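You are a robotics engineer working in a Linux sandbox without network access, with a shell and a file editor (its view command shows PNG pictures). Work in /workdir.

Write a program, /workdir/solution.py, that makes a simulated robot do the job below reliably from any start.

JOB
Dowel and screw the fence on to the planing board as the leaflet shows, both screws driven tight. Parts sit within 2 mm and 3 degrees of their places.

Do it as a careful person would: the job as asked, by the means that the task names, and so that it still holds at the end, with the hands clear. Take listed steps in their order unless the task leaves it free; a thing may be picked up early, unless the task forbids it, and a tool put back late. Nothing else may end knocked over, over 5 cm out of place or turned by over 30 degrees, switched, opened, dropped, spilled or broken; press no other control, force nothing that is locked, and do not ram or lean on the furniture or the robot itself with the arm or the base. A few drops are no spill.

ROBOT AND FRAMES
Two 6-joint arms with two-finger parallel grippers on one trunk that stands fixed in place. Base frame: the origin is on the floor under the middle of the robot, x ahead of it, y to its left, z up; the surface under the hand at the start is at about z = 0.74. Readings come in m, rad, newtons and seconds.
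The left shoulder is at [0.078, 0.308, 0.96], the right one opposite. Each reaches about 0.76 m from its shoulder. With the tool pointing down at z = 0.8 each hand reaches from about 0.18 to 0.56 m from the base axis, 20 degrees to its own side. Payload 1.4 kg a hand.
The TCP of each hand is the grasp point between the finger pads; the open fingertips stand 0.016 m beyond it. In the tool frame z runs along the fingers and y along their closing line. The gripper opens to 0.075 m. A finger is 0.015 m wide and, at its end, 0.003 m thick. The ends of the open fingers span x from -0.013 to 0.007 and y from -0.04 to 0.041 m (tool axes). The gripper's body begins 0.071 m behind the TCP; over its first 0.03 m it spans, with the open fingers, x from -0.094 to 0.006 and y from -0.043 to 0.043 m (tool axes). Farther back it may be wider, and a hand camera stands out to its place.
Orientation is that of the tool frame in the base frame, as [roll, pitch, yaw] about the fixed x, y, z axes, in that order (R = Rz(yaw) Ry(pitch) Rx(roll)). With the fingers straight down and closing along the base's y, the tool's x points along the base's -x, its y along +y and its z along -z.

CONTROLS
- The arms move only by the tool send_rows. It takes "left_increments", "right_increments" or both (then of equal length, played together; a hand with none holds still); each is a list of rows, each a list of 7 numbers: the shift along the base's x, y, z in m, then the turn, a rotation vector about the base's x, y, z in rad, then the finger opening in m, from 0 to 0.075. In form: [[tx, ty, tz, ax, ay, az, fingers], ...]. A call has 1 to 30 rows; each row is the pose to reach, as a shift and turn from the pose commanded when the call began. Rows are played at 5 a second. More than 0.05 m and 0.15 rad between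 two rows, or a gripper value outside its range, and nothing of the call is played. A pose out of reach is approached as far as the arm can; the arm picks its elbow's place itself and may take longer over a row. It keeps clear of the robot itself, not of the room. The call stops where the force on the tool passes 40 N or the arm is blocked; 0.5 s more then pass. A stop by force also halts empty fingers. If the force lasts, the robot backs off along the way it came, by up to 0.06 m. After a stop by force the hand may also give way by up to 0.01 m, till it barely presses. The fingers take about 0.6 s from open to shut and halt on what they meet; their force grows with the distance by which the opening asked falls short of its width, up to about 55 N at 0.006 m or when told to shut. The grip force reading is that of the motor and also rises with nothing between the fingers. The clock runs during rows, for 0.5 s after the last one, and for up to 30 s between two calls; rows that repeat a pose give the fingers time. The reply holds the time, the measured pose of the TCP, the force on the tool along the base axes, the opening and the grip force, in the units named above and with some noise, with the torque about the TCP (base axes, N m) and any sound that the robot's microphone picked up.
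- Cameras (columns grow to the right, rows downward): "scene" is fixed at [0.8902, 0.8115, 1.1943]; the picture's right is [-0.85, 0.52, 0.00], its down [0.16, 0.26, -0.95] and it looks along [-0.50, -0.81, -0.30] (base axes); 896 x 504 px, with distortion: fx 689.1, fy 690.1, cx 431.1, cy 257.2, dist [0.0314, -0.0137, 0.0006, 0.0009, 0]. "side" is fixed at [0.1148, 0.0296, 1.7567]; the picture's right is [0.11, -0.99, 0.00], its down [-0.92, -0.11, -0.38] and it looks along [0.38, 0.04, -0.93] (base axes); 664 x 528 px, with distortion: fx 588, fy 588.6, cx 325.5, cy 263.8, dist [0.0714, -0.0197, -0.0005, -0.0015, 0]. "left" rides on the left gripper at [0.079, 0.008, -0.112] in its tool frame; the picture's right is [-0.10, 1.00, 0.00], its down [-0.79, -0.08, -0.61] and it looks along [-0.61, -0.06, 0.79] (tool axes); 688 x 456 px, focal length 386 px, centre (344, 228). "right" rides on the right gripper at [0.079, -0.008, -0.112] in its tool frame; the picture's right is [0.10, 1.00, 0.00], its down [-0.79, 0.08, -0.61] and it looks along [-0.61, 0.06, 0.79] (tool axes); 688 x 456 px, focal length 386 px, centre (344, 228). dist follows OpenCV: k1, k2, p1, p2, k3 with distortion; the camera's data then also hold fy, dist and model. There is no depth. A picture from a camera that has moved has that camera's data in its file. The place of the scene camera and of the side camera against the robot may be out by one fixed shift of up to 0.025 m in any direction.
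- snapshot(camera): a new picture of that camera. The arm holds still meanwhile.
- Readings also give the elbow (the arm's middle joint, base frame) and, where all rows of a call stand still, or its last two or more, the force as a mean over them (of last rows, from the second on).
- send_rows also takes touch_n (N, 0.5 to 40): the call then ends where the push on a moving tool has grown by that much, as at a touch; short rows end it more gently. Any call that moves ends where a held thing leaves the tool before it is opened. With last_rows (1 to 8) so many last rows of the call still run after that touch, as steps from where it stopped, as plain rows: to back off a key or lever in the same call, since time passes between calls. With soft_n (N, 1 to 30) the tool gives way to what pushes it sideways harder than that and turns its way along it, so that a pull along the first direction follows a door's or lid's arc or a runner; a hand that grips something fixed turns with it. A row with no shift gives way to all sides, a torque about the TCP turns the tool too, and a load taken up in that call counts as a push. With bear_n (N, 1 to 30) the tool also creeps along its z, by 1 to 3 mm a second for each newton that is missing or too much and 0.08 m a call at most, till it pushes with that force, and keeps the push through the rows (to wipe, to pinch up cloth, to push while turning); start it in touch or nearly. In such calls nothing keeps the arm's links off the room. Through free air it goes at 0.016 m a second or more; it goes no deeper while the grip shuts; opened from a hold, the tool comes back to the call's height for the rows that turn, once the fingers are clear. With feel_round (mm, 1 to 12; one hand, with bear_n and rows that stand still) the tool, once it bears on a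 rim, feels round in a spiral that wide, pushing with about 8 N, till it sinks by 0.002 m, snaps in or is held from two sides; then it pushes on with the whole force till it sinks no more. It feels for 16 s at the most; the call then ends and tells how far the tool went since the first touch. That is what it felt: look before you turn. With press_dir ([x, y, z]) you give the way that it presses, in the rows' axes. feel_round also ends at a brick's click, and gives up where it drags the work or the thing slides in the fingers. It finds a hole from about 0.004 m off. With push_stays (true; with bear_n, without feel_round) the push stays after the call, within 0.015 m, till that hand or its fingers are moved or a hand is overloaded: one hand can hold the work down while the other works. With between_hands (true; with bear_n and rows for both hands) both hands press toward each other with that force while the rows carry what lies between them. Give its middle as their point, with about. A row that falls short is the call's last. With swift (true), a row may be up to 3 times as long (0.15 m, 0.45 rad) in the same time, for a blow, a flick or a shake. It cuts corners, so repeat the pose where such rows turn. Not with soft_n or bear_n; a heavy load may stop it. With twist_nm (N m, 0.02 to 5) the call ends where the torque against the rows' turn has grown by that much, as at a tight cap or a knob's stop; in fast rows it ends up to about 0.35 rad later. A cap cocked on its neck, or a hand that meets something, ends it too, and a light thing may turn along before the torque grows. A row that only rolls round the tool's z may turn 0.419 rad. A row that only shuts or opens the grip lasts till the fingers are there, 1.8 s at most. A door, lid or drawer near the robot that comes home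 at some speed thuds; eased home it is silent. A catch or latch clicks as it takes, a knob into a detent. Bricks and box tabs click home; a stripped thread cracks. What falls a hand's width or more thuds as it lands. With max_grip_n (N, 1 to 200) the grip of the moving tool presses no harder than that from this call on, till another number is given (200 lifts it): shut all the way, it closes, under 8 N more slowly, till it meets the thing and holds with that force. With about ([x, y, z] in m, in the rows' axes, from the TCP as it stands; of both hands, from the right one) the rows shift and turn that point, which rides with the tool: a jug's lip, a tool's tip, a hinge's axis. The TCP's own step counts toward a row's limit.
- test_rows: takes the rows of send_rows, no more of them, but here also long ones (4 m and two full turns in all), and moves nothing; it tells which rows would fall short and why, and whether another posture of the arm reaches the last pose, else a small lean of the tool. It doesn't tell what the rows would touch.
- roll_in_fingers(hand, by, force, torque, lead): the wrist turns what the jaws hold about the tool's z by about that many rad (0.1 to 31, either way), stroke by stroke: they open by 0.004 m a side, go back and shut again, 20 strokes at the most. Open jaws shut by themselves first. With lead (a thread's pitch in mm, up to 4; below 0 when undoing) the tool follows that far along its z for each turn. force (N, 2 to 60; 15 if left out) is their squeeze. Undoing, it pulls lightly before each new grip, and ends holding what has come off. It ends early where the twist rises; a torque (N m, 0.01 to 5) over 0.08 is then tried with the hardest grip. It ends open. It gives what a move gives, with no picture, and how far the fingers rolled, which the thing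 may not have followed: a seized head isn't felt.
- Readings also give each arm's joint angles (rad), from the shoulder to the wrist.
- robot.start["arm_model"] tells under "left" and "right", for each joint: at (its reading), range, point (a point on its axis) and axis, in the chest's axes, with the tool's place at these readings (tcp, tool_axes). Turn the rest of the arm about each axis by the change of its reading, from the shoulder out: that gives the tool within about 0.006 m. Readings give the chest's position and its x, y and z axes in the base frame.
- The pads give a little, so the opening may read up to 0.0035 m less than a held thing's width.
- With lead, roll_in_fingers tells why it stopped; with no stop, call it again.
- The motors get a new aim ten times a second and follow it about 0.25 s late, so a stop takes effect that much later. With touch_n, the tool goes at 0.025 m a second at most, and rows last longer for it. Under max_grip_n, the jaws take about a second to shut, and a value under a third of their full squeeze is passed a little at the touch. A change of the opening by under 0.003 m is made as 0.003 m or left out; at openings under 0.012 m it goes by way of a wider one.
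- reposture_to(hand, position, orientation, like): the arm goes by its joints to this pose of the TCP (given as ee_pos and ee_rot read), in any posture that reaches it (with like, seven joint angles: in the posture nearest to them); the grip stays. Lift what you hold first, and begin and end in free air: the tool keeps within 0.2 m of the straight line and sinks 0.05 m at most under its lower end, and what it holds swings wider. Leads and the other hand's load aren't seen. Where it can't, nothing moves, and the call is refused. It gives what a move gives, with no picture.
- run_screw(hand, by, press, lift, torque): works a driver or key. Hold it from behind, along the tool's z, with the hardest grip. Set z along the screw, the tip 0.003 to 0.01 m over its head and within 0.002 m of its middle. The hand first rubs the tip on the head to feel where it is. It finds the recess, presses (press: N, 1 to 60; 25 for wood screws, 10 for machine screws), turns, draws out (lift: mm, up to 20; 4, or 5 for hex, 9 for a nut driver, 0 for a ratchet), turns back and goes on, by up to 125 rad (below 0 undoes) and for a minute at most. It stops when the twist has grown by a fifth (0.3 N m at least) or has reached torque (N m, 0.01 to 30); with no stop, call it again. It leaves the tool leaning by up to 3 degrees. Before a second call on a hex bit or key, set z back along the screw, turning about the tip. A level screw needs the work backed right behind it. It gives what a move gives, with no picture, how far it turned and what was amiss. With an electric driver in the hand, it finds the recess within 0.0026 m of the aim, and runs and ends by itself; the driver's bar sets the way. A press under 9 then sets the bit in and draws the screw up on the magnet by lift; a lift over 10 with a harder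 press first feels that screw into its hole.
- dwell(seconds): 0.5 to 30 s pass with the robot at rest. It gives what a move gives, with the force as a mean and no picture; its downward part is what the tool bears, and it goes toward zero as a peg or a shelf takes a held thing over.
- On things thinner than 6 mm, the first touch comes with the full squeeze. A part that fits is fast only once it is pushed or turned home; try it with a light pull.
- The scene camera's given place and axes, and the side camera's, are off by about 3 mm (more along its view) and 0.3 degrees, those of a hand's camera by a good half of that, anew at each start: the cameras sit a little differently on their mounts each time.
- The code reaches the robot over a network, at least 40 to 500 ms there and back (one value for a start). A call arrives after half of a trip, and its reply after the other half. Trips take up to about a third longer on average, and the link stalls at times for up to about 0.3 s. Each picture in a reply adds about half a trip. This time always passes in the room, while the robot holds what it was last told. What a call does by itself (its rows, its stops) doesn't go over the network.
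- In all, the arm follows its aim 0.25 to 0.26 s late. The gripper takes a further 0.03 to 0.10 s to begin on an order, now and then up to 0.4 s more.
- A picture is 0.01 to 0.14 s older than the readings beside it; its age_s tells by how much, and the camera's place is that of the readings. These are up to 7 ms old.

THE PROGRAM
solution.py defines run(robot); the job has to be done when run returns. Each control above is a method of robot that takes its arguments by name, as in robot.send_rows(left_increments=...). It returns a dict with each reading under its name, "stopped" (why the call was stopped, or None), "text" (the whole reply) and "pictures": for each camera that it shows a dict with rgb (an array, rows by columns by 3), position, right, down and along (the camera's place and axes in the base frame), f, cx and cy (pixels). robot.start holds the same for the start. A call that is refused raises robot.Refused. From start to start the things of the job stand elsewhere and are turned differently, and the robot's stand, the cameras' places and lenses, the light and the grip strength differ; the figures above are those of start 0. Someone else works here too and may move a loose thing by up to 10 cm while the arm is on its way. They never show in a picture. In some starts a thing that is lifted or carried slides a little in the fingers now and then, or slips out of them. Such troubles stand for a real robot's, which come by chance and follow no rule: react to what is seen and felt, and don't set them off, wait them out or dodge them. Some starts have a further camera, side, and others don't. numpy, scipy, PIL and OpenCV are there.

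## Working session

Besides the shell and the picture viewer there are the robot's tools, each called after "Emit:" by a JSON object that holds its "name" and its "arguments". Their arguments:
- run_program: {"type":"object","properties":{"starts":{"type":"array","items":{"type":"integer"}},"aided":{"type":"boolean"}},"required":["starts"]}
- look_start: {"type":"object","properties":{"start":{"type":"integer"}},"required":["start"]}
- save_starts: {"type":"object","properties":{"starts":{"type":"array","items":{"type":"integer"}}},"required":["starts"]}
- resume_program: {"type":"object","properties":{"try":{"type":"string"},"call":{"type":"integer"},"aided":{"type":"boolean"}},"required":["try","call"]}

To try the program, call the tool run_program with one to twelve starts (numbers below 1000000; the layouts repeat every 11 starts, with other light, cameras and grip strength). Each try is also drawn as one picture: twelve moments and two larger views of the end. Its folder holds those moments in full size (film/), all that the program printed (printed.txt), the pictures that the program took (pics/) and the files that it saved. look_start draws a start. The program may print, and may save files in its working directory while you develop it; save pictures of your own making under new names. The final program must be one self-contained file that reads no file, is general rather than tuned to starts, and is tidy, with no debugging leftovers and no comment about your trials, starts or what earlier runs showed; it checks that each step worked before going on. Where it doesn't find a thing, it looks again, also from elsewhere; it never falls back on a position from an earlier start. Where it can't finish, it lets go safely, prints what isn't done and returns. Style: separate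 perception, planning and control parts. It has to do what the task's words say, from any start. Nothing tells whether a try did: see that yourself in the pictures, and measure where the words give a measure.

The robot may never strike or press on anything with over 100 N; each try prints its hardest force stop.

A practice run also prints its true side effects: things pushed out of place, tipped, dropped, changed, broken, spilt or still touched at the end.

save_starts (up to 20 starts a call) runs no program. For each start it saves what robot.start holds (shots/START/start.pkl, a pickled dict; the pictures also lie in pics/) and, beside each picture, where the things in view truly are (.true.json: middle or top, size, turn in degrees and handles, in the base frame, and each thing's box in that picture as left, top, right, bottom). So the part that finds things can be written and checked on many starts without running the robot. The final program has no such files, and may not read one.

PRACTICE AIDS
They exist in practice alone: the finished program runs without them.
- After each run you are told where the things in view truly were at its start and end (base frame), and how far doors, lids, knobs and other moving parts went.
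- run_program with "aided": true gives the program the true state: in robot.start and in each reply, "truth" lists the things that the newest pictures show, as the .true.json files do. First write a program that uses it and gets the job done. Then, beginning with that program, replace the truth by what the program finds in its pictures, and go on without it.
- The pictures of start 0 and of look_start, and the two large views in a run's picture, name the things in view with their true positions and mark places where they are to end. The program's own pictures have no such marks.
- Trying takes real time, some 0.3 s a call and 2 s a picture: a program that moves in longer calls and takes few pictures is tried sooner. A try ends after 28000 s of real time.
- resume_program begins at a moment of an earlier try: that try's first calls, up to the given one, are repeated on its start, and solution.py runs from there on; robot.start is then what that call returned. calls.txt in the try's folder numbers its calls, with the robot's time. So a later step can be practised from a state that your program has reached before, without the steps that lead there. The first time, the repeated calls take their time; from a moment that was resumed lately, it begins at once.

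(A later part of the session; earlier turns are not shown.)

View /workdir/v/m.png

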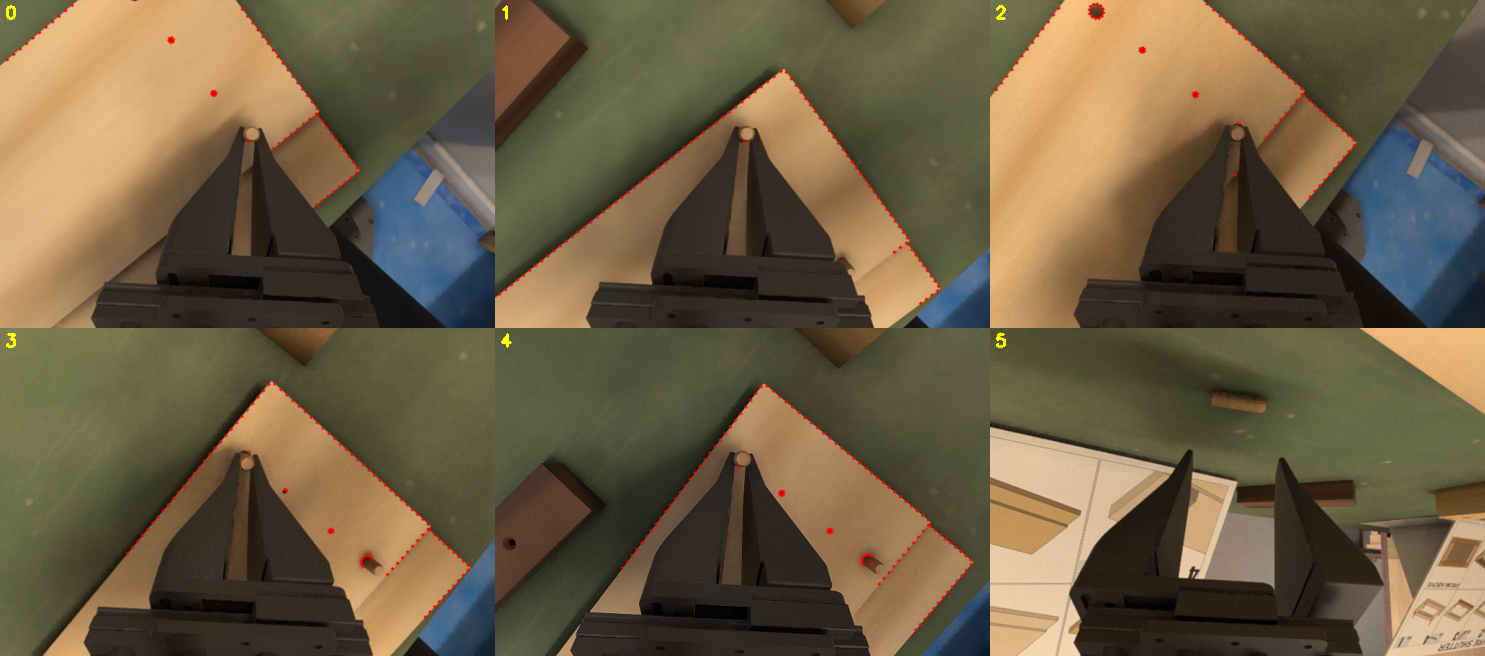

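```bash
cd /workdir; wc -l src/*.py; cat src/00_head.py src/10_arm.py
```

```text
   154 src/00_head.py
   218 src/10_arm.py
   356 src/20_view.py
   353 src/22_things.py
   167 src/24_scene.py
   351 src/30_plan.py
   215 src/40_hand.py
   230 src/45_crew.py
   618 src/50_job.py
  2662 total
"""Dowel and screw the fence on to the planing board.

The file has five parts: geometry, the arm's model, perception, planning and
control. The steps of the job follow at the end.
"""
import collections
import functools
import itertools

import cv2
import numpy as np
from scipy import ndimage
from scipy.optimize import least_squares
from scipy.spatial.transform import Rotation

DEG = np.pi / 180
UP = np.array([0.0, 0.0, 1.0])
TABLE = 0.74
HOVER = 0.035


class Trouble(Exception):
    """A step did not work out."""


class DeadEnd(Trouble):
    """A step did not work out, and trying again won't help."""


# =============================================================================
# Geometry
# =============================================================================

def rot_x(a):
    c, s = np.cos(a), np.sin(a)
    return np.array([[1, 0, 0], [0, c, -s], [0, s, c]])


def rot_y(a):
    c, s = np.cos(a), np.sin(a)
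    return np.array([[c, 0, s], [0, 1, 0], [-s, 0, c]])


def rot_z(a):
    c, s = np.cos(a), np.sin(a)
    return np.array([[c, -s, 0], [s, c, 0], [0, 0, 1]])


def rot_exp(vector):
    return cv2.Rodrigues(np.array(vector, float))[0]


def rot_log(matrix):
    return Rotation.from_matrix(matrix).as_rotvec()


def pose(rotation=np.eye(3), place=(0, 0, 0)):
    out = np.eye(4)
    out[:3, :3] = rotation
    out[:3, 3] = place
    return out


def flat_pose(x, y, yaw, z=TABLE):
    return pose(rot_z(yaw), (x, y, z))


def inverse(frame):
    return pose(frame[:3, :3].T, -frame[:3, :3].T @ frame[:3, 3])


def apply(frame, points):
    return np.asarray(points, float) @ frame[:3, :3].T + frame[:3, 3]


def twist_exp(twist):
    return pose(rot_exp(twist[3:]), twist[:3])


def twist_log(frame):
    return np.r_[frame[:3, 3], rot_log(frame[:3, :3])]


def shifted(frame, shift):
    return pose(frame[:3, :3], frame[:3, 3] + shift)


def raised(frame, height):
    return shifted(frame, UP * height)


def difference(a, b):
    """The shift and the turn, in the base's axes, that take pose b to pose a."""
    return np.r_[a[:3, 3] - b[:3, 3], rot_log(a[:3, :3] @ b[:3, :3].T)]


def moved(frame, change):
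    return pose(rot_exp(change[3:]) @ frame[:3, :3], frame[:3, 3] + change[:3])


def blend(a, b, share):
    turn = rot_exp(share * rot_log(b[:3, :3] @ a[:3, :3].T))
    return pose(turn @ a[:3, :3], a[:3, 3] + share * (b[:3, 3] - a[:3, 3]))


def gap(a, b):
    """Distance and angle between two poses."""
    return norm(a[:3, 3] - b[:3, 3]), norm(rot_log(a[:3, :3] @ b[:3, :3].T))


def yaw_of(frame):
    return np.arctan2(frame[1, 0], frame[0, 0])


def wrap(angle, period=2 * np.pi):
    return (angle + period / 2) % period - period / 2


def norm(vector):
    return float(np.linalg.norm(vector))


def unit(vectors):
    vectors = np.asarray(vectors, float)
    return vectors / (np.linalg.norm(vectors, axis=-1, keepdims=True) + 1e-12)


def turn_between(a, b):
    """The least rotation that takes direction a to direction b."""
    axis = np.cross(a, b)
    return rot_exp(unit(axis) * np.arctan2(norm(axis), np.dot(a, b)))


def turn_about(point, rotation):
    """The motion that turns things about a point."""
    return pose(rotation, point - rotation @ point)


def adjoint(frame):
    """Takes a twist about the frame's origin and axes into the parent frame."""
    rotation = frame[:3, :3]
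    lever = np.cross(frame[:3, 3], rotation.T).T
    return np.block([[rotation, lever], [np.zeros((3, 3)), rotation]])


def spread(shift, turn):
    """Covariance of a twist, from standard deviations in m and rad."""
    return np.diag(np.r_[np.ones(3) * shift, np.ones(3) * turn] ** 2)


def aim(yaw, tilt=0.0, side=0.0):
    """Tool orientation: fingers down, swung forward along yaw by tilt and to its left by side."""
    return rot_z(yaw) @ rot_x(side) @ rot_y(-tilt) @ np.diag([-1.0, 1.0, -1.0])


# =============================================================================
# The arm's model: kinematics, and what separates the true pose from the reading
# =============================================================================

# The hand in the tool frame. A finger is given slice by slice: z, thickness, far x. Its near side is flat.
FINGER = np.array([[0.0175, 0.0014, 0.003], [0.0160, 0.0028, -0.002], [-0.009, 0.006, -0.026],
                   [-0.034, 0.017, -0.052], [-0.052, 0.024, -0.072], [-0.070, 0.025, -0.094]])
FINGER_NEAR = 0.0065
FINGERTIP = np.array([FINGER_NEAR, 0.0, 0.016])
FINGER_END = np.array([0.004, 0.0, 0.0175])
PALM = -0.060
CAMERA = np.array([0.079, 0.0, -0.112])


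class Kinematics:
    """Closed-form kinematics. Joints: base, shoulder, elbow, wrist pitch, wrist yaw, roll."""

    TOOL = np.array([[0.0, 0, 1], [0, 1, 0], [-1, 0, 0]])
    MASSES = (1.5, 1.0, 0.5, 1.0)

    def __init__(self, model, chest):
        used = [0, 1, 3, 4, 5, 6]
        rest = np.array([0, 0, np.pi / 2, 0, np.pi / 2, 0])
        at, limits, points, axes = (np.array(model[k], float)[used] for k in ("at", "range", "point", "axis"))
        chain, joints = pose(place=chest), []
        for turn, point, axis in zip(rest - at, points, unit(axes)):
            joints.append(apply(chain, point))
            chain = chain @ turn_about(point, rot_exp(axis * turn))
        tcp = apply(chain, model["tcp"])
        self.base = np.r_[joints[0][:2], joints[1][2]]
        self.shoulder = joints[1][0] - joints[0][0]
        self.upper = joints[2][2] - joints[1][2]
        self.fore = (joints[3] - joints[2])[[0, 2]]
        self.straight = np.arctan2(self.fore[1], self.fore[0]) + 0.03
        self.wrist = joints[4][0] - joints[3][0]
        self.hand = np.array([joints[3][2] - tcp[2], 0, tcp[0] - joints[4][0]])
        sense = np.sign(axes[0][2])
        limits[4] = np.pi / 2 - limits[4]
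        limits = np.sort(limits * np.array([sense, 1, 1, 1, sense, sense])[:, None])
        self.low, self.high = limits.T

    def chain(self, q):
        """The tool's pose, and a point and an axis for each joint."""
        turn = rot_z(q[0])
        slope = q[1] + q[2] - np.pi / 2
        pitched = turn @ rot_y(slope + q[3])
        shoulder = self.base + turn[:, 0] * self.shoulder
        elbow = shoulder + turn @ rot_y(q[1])[:, 2] * self.upper
        wrist = elbow + turn @ rot_y(slope) @ [self.fore[0], 0, self.fore[1]]
        centre = wrist + pitched[:, 0] * self.wrist
        rotation = pitched @ rot_z(q[4]) @ rot_x(q[5]) @ self.TOOL
        points = np.array([self.base, shoulder, elbow, wrist, centre, centre])
        axes = np.array([UP, turn[:, 1], turn[:, 1], turn[:, 1], pitched[:, 2], rotation[:, 2]])
        return pose(rotation, centre + rotation @ self.hand), points, axes

    def forward(self, q):
        return self.chain(q)[0]

    def solve(self, tool):
        """Joint angles for a pose, and the length that the arm could still stretch."""
        centre = tool[:3, 3] - tool[:3, :3] @ self.hand - self.base
        azimuth = np.arctan2(centre[1], centre[0])
        m = rot_z(-azimuth) @ tool[:3, :3] @ self.TOOL.T
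        pitch = np.arctan2(-m[2, 0], m[0, 0])
        x = np.hypot(centre[0], centre[1]) - self.shoulder - self.wrist * np.cos(pitch)
        z = centre[2] + self.wrist * np.sin(pitch)
        a, b, span = self.upper, np.hypot(*self.fore), np.hypot(x, z)
        bend = np.arccos(min(1, max(-1, (span ** 2 - a * a - b * b) / (2 * a * b))))
        shoulder = np.pi / 2 - np.arctan2(z, x) - np.arctan2(b * np.sin(bend), a + b * np.cos(bend))
        elbow = bend + np.arctan2(self.fore[1], self.fore[0])
        q = np.array([azimuth, shoulder, elbow, pitch - shoulder - elbow + np.pi / 2,
                      np.arcsin(min(1, max(-1, m[1, 0]))), np.arctan2(-m[1, 2], m[1, 1])])
        return q, a + b - span

    def joints(self, tool):
        return self.solve(tool)[0]

    def margin(self, q):
        """How far the joints are from their stops."""
        return min(np.min(q - self.low), np.min(self.high - q))

    def weight_torques(self, q):
        """What the arm's own weight does to each joint."""
        _, points, axes = self.chain(q)
        centres = [(points[1] + points[2]) / 2, (points[2] + points[3]) / 2, points[4], points[4] + 0.055 * axes[5]]
        carried = np.array(self.MASSES) * (np.array([1, 2, 3, 5]) >= np.arange(6)[:, None])
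        lever = carried @ np.array(centres) - carried.sum(1)[:, None] * points
        return 9.81 * (axes[:, 1] * lever[:, 0] - axes[:, 0] * lever[:, 1])

    def load_torques(self, q, loads):
        """What loads do to each joint. A load is a force in the base's axes and its point in the tool frame."""
        tool, points, axes = self.chain(q)
        return sum((np.sum(np.cross(apply(tool, point) - points, force) * axes, 1) for force, point in loads), np.zeros(6))


class Posture:
    """An arm's state: the joints' readings, where each stands in its play, and the loads on the tool."""

    def __init__(self, side, joints, slack, loads=()):
        self.side, self.joints, self.slack, self.loads = side, joints, slack, loads


class Calibration:
    """Estimates what separates each tool's true pose from its reading, from sightings of the bed and the fingertips.

    An arm's terms are its base's shift and turn, its wrist's offsets and sag, and its camera's shift and turn.
    """

    BASE, WRIST, SAG, MOUNT = slice(0, 6), slice(6, 9), slice(9, 11), slice(11, 17)
    MEAN = np.r_[np.zeros(9), 0.5 * DEG, 0.33 * DEG, np.zeros(6)]
    SPREAD = np.r_[[0.0045] * 3, [0.5 * DEG] * 3, [1.5 * DEG] * 3, [0.15 * DEG] * 2, [0.0015] * 3, [0.15 * DEG] * 3]
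    ARM_SAG = np.array([0.025, 0.13]) * DEG
    PLAY = 0.15 * DEG
    NOISE = spread(0.0006, 0.08 * DEG)

    def __init__(self, kinematics):
        self.kinematics = kinematics
        self.terms = {side: self.MEAN.copy() for side in kinematics}
        self.marks = []
        self.sightings = []
        self.fingertips = {}
        self.bench_colours = {}
        self.misfit = 0.0

    def _torques(self, posture):
        arm = self.kinematics[posture.side]
        return arm.weight_torques(posture.joints) + arm.load_torques(posture.joints, posture.loads)

    def _bend(self, slack, torques, terms):
        """True angles less readings. A joint under torque lies at that end of its play."""
        leaning = np.clip(torques / 0.12, -1, 1)
        play = leaning * self.PLAY + (1 - np.abs(leaning)) * slack
        return play + np.r_[0, self.ARM_SAG, terms[self.SAG], 0] * torques + np.r_[0, 0, 0, terms[self.WRIST]]

    def _base(self, side, terms):
        point = self.kinematics[side].base
        return pose(place=point) @ twist_exp(terms[self.BASE]) @ pose(place=-point)

    def _true(self, posture, torques, terms):
        bent = posture.joints + self._bend(posture.slack, torques, terms)
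        return self._base(posture.side, terms) @ self.kinematics[posture.side].forward(bent)

    def true(self, posture):
        """Where the tool truly is."""
        return self._true(posture, self._torques(posture), self.terms[posture.side])

    def base(self, side):
        return self._base(side, self.terms[side])

    def nominal(self, side, true):
        """A true pose as seen from the arm's own base."""
        return inverse(self.base(side)) @ true

    def joints(self, side, true, slack=np.zeros(6), loads=()):
        """The readings at which the tool truly has this pose."""
        terms = self.terms[side]
        bent = self.kinematics[side].joints(self.nominal(side, true))
        return bent - self._bend(slack, self._torques(Posture(side, bent, slack, loads)), terms)

    def room(self, side, true):
        """How far inside the workspace a true pose lies, in m; 0.1 rad to a joint's stop counts as 0.01."""
        arm = self.kinematics[side]
        q, stretch = arm.solve(self.nominal(side, true))
        q[3:] -= self.terms[side][self.WRIST]
        return min(stretch, 0.1 * arm.margin(q))

    def mount(self, side, given):
        return given @ twist_exp(self.terms[side][self.MOUNT])

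    def count(self, side):
        return sum(sighting[0].side == side for sighting in self.sightings)

    def add_fingertips(self, view, pixel):
        self.fingertips[view.side] = (view.given_mount, (pixel - view.centre) / view.focal)
        self._take(self._solve(self.sightings, self.marks))

    def add_bed(self, view, fit):
        """Takes in a fit of the bed and gives the bed's pose. Where the fit can't be reconciled, the bed was moved."""
        covariance = np.linalg.inv(fit.information + np.linalg.inv(spread(0.1, 0.5))) + self.NOISE
        sighting = (view.posture, self._torques(view.posture), view.given_mount, inverse(view.mount) @ fit.in_tool,
                    np.linalg.inv(np.linalg.cholesky(covariance)))
        elsewhere = self.marks + [np.r_[fit.world[:2, 3], yaw_of(fit.world)]]
        options = []
        for marks, penalty in ((self.marks, 0), (elsewhere, 35)):
            if marks and not (options and options[0][0] < self.misfit + 35):
                sightings = self.sightings + [(*sighting, len(marks) - 1)]
                found = self._solve(sightings, marks)
                options.append((2 * found.cost + penalty, sightings, found))
        _, self.sightings, found = min(options, key=lambda option: option[0])
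        self._take(found)
        return flat_pose(*self.marks[-1])

    def _unpack(self, x):
        count = 2 * len(self.MEAN)
        return dict(zip(self.kinematics, x[:count].reshape(2, -1))), x[count:].reshape(-1, 3)

    def _take(self, found):
        self.terms, marks = self._unpack(found.x)
        self.marks, self.misfit = list(marks), 2 * found.cost

    def _solve(self, sightings, guesses):
        def residuals(x):
            terms, marks = self._unpack(x)
            out = [(values - self.MEAN) / self.SPREAD for values in terms.values()]
            out.append((marks.ravel() - np.ravel(guesses)) / 0.5)
            for side, (given, ray) in self.fingertips.items():
                tip = apply(inverse(given @ twist_exp(terms[side][self.MOUNT])), FINGERTIP)
                out.append((tip[:2] / tip[2] - ray) / (0.002, 0.004))
            for posture, torques, given, seen, weight, mark in sightings:
                own = terms[posture.side]
                bed = given @ twist_exp(own[self.MOUNT]) @ seen
                error = weight @ twist_log(bed @ inverse(flat_pose(*marks[mark])) @ self._true(posture, torques, own))
                out.append(error / (1 + error @ error / 50) ** 0.25)
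            return np.concatenate(out)

        start = np.r_[np.ravel(list(self.terms.values())), np.ravel(guesses)]
        return least_squares(residuals, start, x_scale=0.01, method="lm", ftol=1e-3, xtol=1e-5)
```

```bash
cd /workdir; cat src/20_view.py
```

```text
# =============================================================================
# Perception: pictures, and fitting the edges of known shapes to them
# =============================================================================

def sample(image, pixels):
    """Bilinear lookup at an array of (column, row) pairs."""
    pixels = np.asarray(pixels, np.float32)
    flat = pixels.reshape(-1, 2)
    padded = np.zeros((-(-len(flat) // 1024) * 1024 or 1024, 2), np.float32)
    padded[:len(flat)] = flat
    found = cv2.remap(image, padded.reshape(-1, 1024, 2), None, cv2.INTER_LINEAR, borderMode=cv2.BORDER_REPLICATE)
    return found.reshape((-1,) + image.shape[2:])[:len(flat)].reshape(pixels.shape[:-1] + image.shape[2:])


def grow(mask, pixels):
    disc = cv2.getStructuringElement(cv2.MORPH_ELLIPSE, (2 * pixels + 1, 2 * pixels + 1))
    return cv2.dilate(mask.astype(np.uint8), disc) > 0


class View:
    """A hand camera's picture, with its colours told apart and the camera's calibrated pose."""

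    def __init__(self, picture, read, posture, opening, calibration):
        self.side, self.posture, self.opening, self.calibration = posture.side, posture, opening, calibration
        self.rgb = picture["rgb"].astype(np.float32)
        self.linear = (self.rgb / 255) ** 2.2
        self.focal = picture["f"]
        self.centre = np.array([picture["cx"], picture["cy"]]) - 0.5
        self.size = np.array(self.rgb.shape[1::-1])
        u, _, v = np.linalg.svd(np.c_[picture["right"], picture["down"], picture["along"]])
        self.given_mount = inverse(read) @ pose(u @ v, picture["position"])
        self.update()
        self.gripper = self._gripper_mask()
        self.hidden = grow(self.gripper, 5)
        self._classify()

    def update(self):
        """Takes over the latest calibration."""
        self.tool = self.calibration.true(self.posture)
        self.mount = self.calibration.mount(self.side, self.given_mount)
        self.camera = self.tool @ self.mount

    def pixels(self, in_camera):
        return self.focal * in_camera[..., :2] / np.maximum(in_camera[..., 2:], 1e-3) + self.centre

    def project(self, points):
        return self.pixels(apply(inverse(self.camera), points))

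    def project_held(self, in_tool):
        return self.pixels(apply(inverse(self.mount), in_tool))

    def rays(self, pixels):
        flat = (np.asarray(pixels, float) - self.centre) / self.focal
        return unit(np.concatenate([flat, np.ones_like(flat[..., :1])], -1)) @ self.camera[:3, :3].T

    def on_level(self, pixels, height):
        """The points at that height which the pixels show."""
        rays = self.rays(pixels)
        return self.camera[:3, 3] + rays * ((height - self.camera[2, 3]) / np.minimum(rays[..., 2:], -1e-3))

    def shows(self, pixels, border=3):
        inside = np.all((pixels >= border) & (pixels <= self.size - 1 - border), -1)
        return inside & (sample(self.hidden.astype(np.float32), pixels) < 0.5)

    def outline(self, pixels):
        """Mask of the convex hull of some pixels."""
        mask = np.zeros(self.rgb.shape[:2], np.uint8)
        corners = np.round(np.clip(np.reshape(pixels, (-1, 2)), -4000, 4000)).astype(np.int32)
        cv2.fillConvexPoly(mask, cv2.convexHull(corners), 1)
        return mask > 0

    def _gripper_mask(self):
        mask = self.outline(self.project_held(list(itertools.product((-0.094, FINGER_NEAR), (-0.046, 0.046), (-0.09, PALM)))))
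        for sign in (-1, 1):
            for slab in zip(FINGER, FINGER[1:]):
                corners = [(x, sign * (self.opening / 2 + y), z)
                           for z, thick, far in slab for x in (far, FINGER_NEAR) for y in (0, thick)]
                mask |= self.outline(self.project_held(corners))
        return mask

    def _classify(self):
        """Colours as log ratios against the bench's green, which takes out the camera's cast."""
        smooth = cv2.GaussianBlur(self.rgb, (0, 0), 0.9) + 4
        red, blue = np.log(smooth[..., 0] / smooth[..., 1]), np.log(smooth[..., 2] / smooth[..., 1])
        palm = self.project_held(np.mgrid[0.006:0.007:1, -0.03:0.03:30j, -0.08:-0.072:6j].reshape(3, -1).T)
        guess = (np.array([np.median(sample(red, palm)) - 0.17, np.median(sample(blue, palm)) - 0.23]),
                 3 * np.median(sample(smooth[..., 1].copy(), palm)))
        green, level = self.calibration.bench_colours.get(self.side, guess)
        for _ in range(5):
            near = (np.hypot(red - green[0], blue - green[1]) < 0.08) & ~self.hidden
            if near.sum() > 1500:
                green = np.array([red[near].mean(), blue[near].mean()])
                level = np.median(smooth[..., 1][near])
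        if near.sum() > 40000 and self.tool[2, 2] < -0.95:
            self.calibration.bench_colours.setdefault(self.side, (green, level))
        self.red, self.blue = red - green[0], blue - green[1]
        self.light = np.log(smooth[..., 1] / level)
        burnt = (smooth > 252) & (smooth[..., 2:] < 235)  # Birch is the brightest thing, and its red is clipped first.
        self.red[burnt[..., 0]], self.blue[burnt[..., 1]] = 0.24, 0.05
        seen = ~self.gripper
        self.bench = seen & (np.abs(self.red) < 0.11) & (self.blue < 0.16) & (self.blue > -0.3)
        self.floor = seen & (self.blue > 0.4) & (self.red < 0.1)
        self.bare = self.bench | self.floor
        self.walnut = seen & (self.red + 0.85 * self.blue > 0.355) & (self.red > 0.19) & (self.blue < 0.31)
        self.walnut &= (self.red > 0.27) | (self.light > -0.35)  # Its sheen is greyish, but not dark.
        self.timber = self.walnut | (seen & (self.red > 0.16) & (self.blue < 0.2))
        self.wood = self.timber & ~self.walnut
        self.steel = seen & (self.blue > 0.09) & (self.red > 0.05) & (self.red - self.blue < 0.16) & (self.light > -0.55)
        self.green = seen & (self.red < -0.3) & (self.blue < 0.1)


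class Shape:
    """Points along the sharp edges of a solid. Each has the normal of the face it bounds and a way out of that face."""

    def __init__(self):
        self.points, self.normals, self.outward = (np.zeros((0, 3)) for _ in range(3))
        self.rim = np.zeros(0, bool)
        self.sharp = True

    def _add(self, points, normal, outward, rim):
        self.points = np.r_[self.points, points]
        self.normals = np.r_[self.normals, np.broadcast_to(normal, points.shape)]
        self.outward = np.r_[self.outward, np.broadcast_to(outward, points.shape)]
        self.rim = np.r_[self.rim, np.full(len(points), rim)]

    def edge(self, a, b, normal, outward, pitch=0.005):
        count = max(3, int(norm(np.subtract(b, a)) / pitch))
        share = (np.arange(count)[:, None] + 0.5) / count
        self._add(np.add(a, share * np.subtract(b, a)), normal, outward, False)

    def face(self, low, high, normal, pitch=0.005, skip=()):
        """The four edges of an axis-parallel face."""
        axes = [k for k in range(3) if normal[k] == 0]
        for across, along in (axes, axes[::-1]):
            for sign, level in ((-1, low[across]), (1, high[across])):
                a, b, outward = np.array(low, float), np.array(high, float), np.eye(3)[across] * sign
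                a[across] = b[across] = level
                if not any(np.allclose(outward, way) for way in skip):
                    self.edge(a, b, normal, outward, pitch)

    def creases(self, eye):
        """Which points lie between two faces that the eye sees."""
        return self.sharp & (np.sum(unit(eye - self.points) * self.outward, 1) > 0.2)

    def hole(self, centre, radius, count=12):
        angles = np.arange(count) * 2 * np.pi / count
        ring = np.c_[np.cos(angles), np.sin(angles), np.zeros(count)]
        self._add(np.add(centre, radius * ring), UP, -ring, True)

    @classmethod
    def box(cls, size, holes=(), pitch=0.004):
        """A box that stands on the origin, with holes (x, radius) along the middle of its top."""
        shape = cls()
        x, y, z = size * (0.5, 0.5, 1)
        shape.face((-x, -y, z), (x, y, z), UP, pitch)
        for sign in (-1, 1):
            shape.face((sign * x, -y, 0), (sign * x, y, z), (sign, 0, 0), 2 * pitch, skip=[UP])
            shape.face((-x, sign * y, 0), (x, sign * y, z), (0, sign, 0), 2 * pitch, skip=[UP])
        for along, radius in holes:
            shape.hole((along, 0, z), radius)
        return shape

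    @classmethod
    def rod(cls, eye, radius, length):
        """The outline of a round rod along x, as an eye at that place sees it."""
        shape, axis = cls(), np.array([1.0, 0, 0])
        shape.sharp = False
        toward = unit(eye * (0, 1, 1))
        side = np.cross(axis, toward)
        angles = np.linspace(-1, 1, 5)[:, None]
        for sign in (-1, 1):
            half = axis * (length / 2 - 0.001)
            shape.edge(sign * radius * side - half, sign * radius * side + half, toward, sign * side, 0.002)
            ring = np.cos(angles) * toward + np.sin(angles) * side
            end = sign * axis * (length / 2 - 0.0004)
            if sign * unit(eye - end)[0] > 0.1:
                shape._add(end - radius * ring, sign * axis, -ring, False)
            else:
                shape._add(end + radius * ring, ring, sign * axis, False)
        return shape


class Fit:
    """A shape's pose in the tool frame, and how well the picture bears it out."""

    def __init__(self, view, in_tool, information, expected, matched, scatter):
        self.in_tool, self.information, self.world = in_tool, information, view.tool @ in_tool
        self.expected, self.matched, self.scatter = expected, matched, scatter
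        self.share = matched / max(expected, 1)
        self.score = matched * self.share


def find_edges(view, pixels, across, reach, inside, outside):
    """Looks along each normal for the step from an inside to an outside mask; gives its offset and whether it was found."""
    steps = np.arange(-reach - 3, reach + 3.01, 0.5)
    line = pixels[:, None] + steps[None, :, None] * across[:, None]
    along = across[:, None, ::-1] * [1, -1]
    colour = sum(sample(view.linear, line + k * along) for k in (-1, 0, 1)) / 3
    change = colour[:, 2:] - colour[:, :-2]
    root = np.sqrt(colour + 1e-3)
    strength = np.linalg.norm(root[:, 2:] - root[:, :-2], axis=-1)
    peak = np.zeros_like(strength, bool)
    peak[:, 5:-5] = (strength[:, 5:-5] >= strength[:, 4:-6]) & (strength[:, 5:-5] >= strength[:, 6:-4])
    middle = line[:, 1:-1]
    peak &= sample(inside, middle - 2.2 * across[:, None]) > 0.5
    peak &= sample(outside, middle + 2.2 * across[:, None]) > 0.5
    score = peak * np.minimum(strength, 0.15) * np.exp(-0.5 * (steps[1:-1] / reach) ** 2)
    best, rows = np.clip(np.argmax(score, 1), 4, score.shape[1] - 5), np.arange(len(pixels))
    window = change[rows[:, None], best[:, None] + np.arange(-4, 5)]
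    weights = np.einsum("nkc,nc->nk", window, unit(window[:, 4]))
    weights = np.maximum(weights - 0.35 * weights[:, 4:5], 0)
    weights[:, 5:] *= np.cumprod(weights[:, 5:] > 0, 1)
    weights[:, 3::-1] *= np.cumprod(weights[:, 3::-1] > 0, 1)
    offset = steps[1:-1][best] + 0.5 * (weights @ np.arange(-4, 5)) / (weights.sum(1) + 1e-12)
    return offset, (score[rows, best] > 0) & (strength[rows, best] > 0.018)


def fit_shape(view, shape, in_tool, covariance, inside, outside=None, reaches=(8, 5, 3, 2, 2), covered=None):
    """Refines a shape's pose in the tool frame from its edges, with a Gaussian prior on a twist about the TCP."""
    prior, start = np.linalg.inv(covariance), in_tool
    to_camera = inverse(view.mount)
    inside = inside.astype(np.float32)
    outside = np.ones_like(inside) if outside is None else outside.astype(np.float32)
    anything = np.ones_like(inside)
    for reach in reaches:
        frame = to_camera @ in_tool
        points = apply(frame, shape.points)
        normals, outward = shape.normals @ frame[:3, :3].T, shape.outward @ frame[:3, :3].T
        pixels = view.pixels(points)
        tangent = unit(view.pixels(points + 1e-4 * np.cross(normals, outward)) - pixels)
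        across = tangent[:, ::-1] * [1, -1]
        across *= np.sign(np.sum((view.pixels(points + 1e-4 * outward) - pixels) * across, 1))[:, None]
        use = (np.sum(unit(points) * normals, 1) < -0.08) & (points[:, 2] > 0.03) & view.shows(pixels)
        use &= ~shape.rim | (reach <= 3)
        if covered is not None:
            use &= sample(covered.astype(np.float32), pixels) < 0.5
        if use.sum() < 6:
            return Fit(view, start, np.zeros((6, 6)), int(use.sum()), 0, 9.0)
        crease = shape.creases(apply(inverse(frame), np.zeros(3)))
        pixels, across, kind = pixels[use], across[use], np.where(shape.rim, 2, crease)[use]
        offset, found = np.zeros(len(kind)), np.zeros(len(kind), bool)
        for index in np.unique(kind):
            some = kind == index
            beyond = (outside, inside, anything)[index]
            offset[some], found[some] = find_edges(view, pixels[some], across[some], reach, inside, beyond)
        edges = pixels + offset[:, None] * across
        found &= view.shows(edges)
        for _ in range(3):
            held = apply(in_tool, shape.points[use])
            seen = apply(to_camera, held)
            miss = np.sum((view.pixels(seen) - edges) * across, 1)
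            pull = np.c_[across, -np.sum(across * seen[:, :2], 1) / seen[:, 2]] * (view.focal / seen[:, 2:]) @ to_camera[:3, :3]
            jacobian = np.c_[pull, np.cross(held, pull)]
            weight = found / (1 + (miss / (0.25 * reach)) ** 2) / 0.5 ** 2
            information = jacobian.T @ (jacobian * weight[:, None])
            gradient = jacobian.T @ (weight * miss) + prior @ twist_log(in_tool @ inverse(start))
            in_tool = twist_exp(-np.linalg.solve(information + prior, gradient)) @ in_tool
    good = found & (np.abs(miss) < 0.9)
    fit = Fit(view, in_tool, information, int(use.sum()), int(good.sum()), np.median(np.abs(miss[found])) if found.any() else 9.0)
    fit.edges, fit.good = edges, good
    return fit


def align_roughly(view, shape, in_tool, covariance, evidence, margin):
    """Cross-entropy search for the pose at which the outline has evidence inside it and none outside."""
    random = np.random.default_rng(0)
    to_camera, mean, prior = inverse(view.mount), np.zeros(6), np.linalg.inv(covariance)
    eye = apply(inverse(in_tool), view.mount[:3, 3])
    keep = np.flatnonzero(~shape.rim & ~shape.creases(eye) & (np.sum((eye - shape.points) * shape.normals, 1) > 0))[::2]
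    scale = view.focal / norm(eye)
    for band in np.geomspace(margin, 0.003, 7):
        blurred = cv2.GaussianBlur(evidence.astype(np.float32), (0, 0), 0.4 * band * scale)
        blurred[[0, -1]] = blurred[:, [0, -1]] = 0
        twists = random.multivariate_normal(mean, covariance, 500)
        turns = Rotation.from_rotvec(twists[:, 3:]).as_matrix()
        score = -0.5 * np.einsum("ni,ij,nj->n", twists, prior, twists)
        for sign in (1, -1):
            points = apply(in_tool, shape.points[keep] - sign * band * shape.outward[keep])
            placed = points @ turns.transpose(0, 2, 1) + twists[:, None, :3]
            score += sign * sample(blurred, view.pixels(apply(to_camera, placed))).sum(1)
        best = twists[np.argsort(-score)[:35]]
        mean, covariance = best.mean(0), 1.4 * np.cov(best.T) + 1e-12 * np.eye(6)
    return twist_exp(mean) @ in_tool


def lying(view, frame, shift, turn, doubt=1.0):
    """Covariance, in the tool frame, of a thing that lies flat: it may have slid and turned, and the arm has its doubt."""
    lever = adjoint(inverse(view.tool) @ frame)
    slide = spread((shift, shift, 0), (0, 0, turn))
    return lever @ slide @ lever.T + spread(0.0015 * doubt, 0.3 * DEG * doubt)


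def locate(view, shape, frame, covariance, inside, evidence, covered=None):
    """The best fit of a shape near a pose in the base frame."""
    in_tool = inverse(view.tool) @ frame
    fit = fit_shape(view, shape, in_tool, covariance, inside, covered=covered)
    for margin in (0.008, 0.02):
        if fit.share < 0.93:
            rough = align_roughly(view, shape, in_tool, covariance, evidence, margin)
            other = fit_shape(view, shape, rough, covariance, inside, covered=covered)
            fit = max(fit, other, key=lambda f: f.score)
    return fit


class Plan:
    """A grid over the bench, seen from above: rows run along x, columns along y."""

    CELL = 0.0025
    CORNER = np.array([0.15, -0.6])
    SHAPE = (320, 460)

    @classmethod
    def places(cls, cells):
        return cls.CORNER + cls.CELL * np.asarray(cells)

    @classmethod
    def cells(cls, points):
        return (np.asarray(points)[..., :2] - cls.CORNER) / cls.CELL

    @classmethod
    def warp(cls, view, image, height):
        """What an image of the view shows on the level at that height; zero where it shows nothing."""
        level = np.array([[0, cls.CELL, cls.CORNER[0]], [cls.CELL, 0, cls.CORNER[1]], [0, 0, height], [0, 0, 1]])
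        lens = np.array([[view.focal, 0, view.centre[0]], [0, view.focal, view.centre[1]], [0, 0, 1]])
        matrix = lens @ inverse(view.camera)[:3] @ level
        rows, columns = np.ogrid[:cls.SHAPE[0], :cls.SHAPE[1]]
        ahead = matrix[2, 0] * columns + matrix[2, 1] * rows + matrix[2, 2] > 0.02
        return ahead * cv2.warpPerspective(image.astype(np.float32), matrix, cls.SHAPE[::-1],
                                           flags=cv2.INTER_LINEAR | cv2.WARP_INVERSE_MAP)

    @classmethod
    def footprint(cls, frame, size):
        corners = apply(frame, np.array([(-1, -1, 0), (1, -1, 0), (1, 1, 0), (-1, 1, 0)]) * size / 2)
        mask = np.zeros(cls.SHAPE, np.uint8)
        cv2.fillConvexPoly(mask, np.round(16 * cls.cells(corners)[:, ::-1]).astype(np.int32), 1, shift=4)
        return mask > 0


def search_box(views, votes, size, count, height=TABLE):
    """The likeliest places for a box that lies at that height. Votes gives a view's pixels for (1) and against (-1)."""
    levels = [Plan.warp(view, votes(view), height + size[2]) for view in views]
    against = np.min(levels, 0)
    evidence = np.where(against < -0.5, against, np.max(levels, 0))[::2, ::2].astype(np.float32)
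    cell, ring = 2 * Plan.CELL, 0.015
    half = int((np.hypot(*size[:2]) / 2 + 2 * ring) / cell)
    grid = np.stack(np.mgrid[-half:half + 1, -half:half + 1], -1) * cell
    yaws, scores = np.arange(-90, 90, 4) * DEG, []
    for yaw in yaws:
        outside = np.max(np.abs(grid @ rot_z(yaw)[:2, :2]) - size[:2] / 2, -1)
        inner, outer = outside < 0, (outside > 0) & (outside < ring)
        scores.append(cv2.filter2D(evidence, -1, inner / inner.sum() - 0.5 * outer / outer.sum(), borderType=cv2.BORDER_CONSTANT))
    best, turn = np.max(scores, 0), np.argmax(scores, 0)
    peaks = np.argwhere((best == ndimage.maximum_filter(best, 7)) & (best > 0.4))
    peaks = sorted(map(tuple, peaks), key=lambda peak: -best[peak])[:count]
    return [flat_pose(*Plan.places(2 * np.array(peak)), yaws[turn[peak]], height) for peak in peaks]
```

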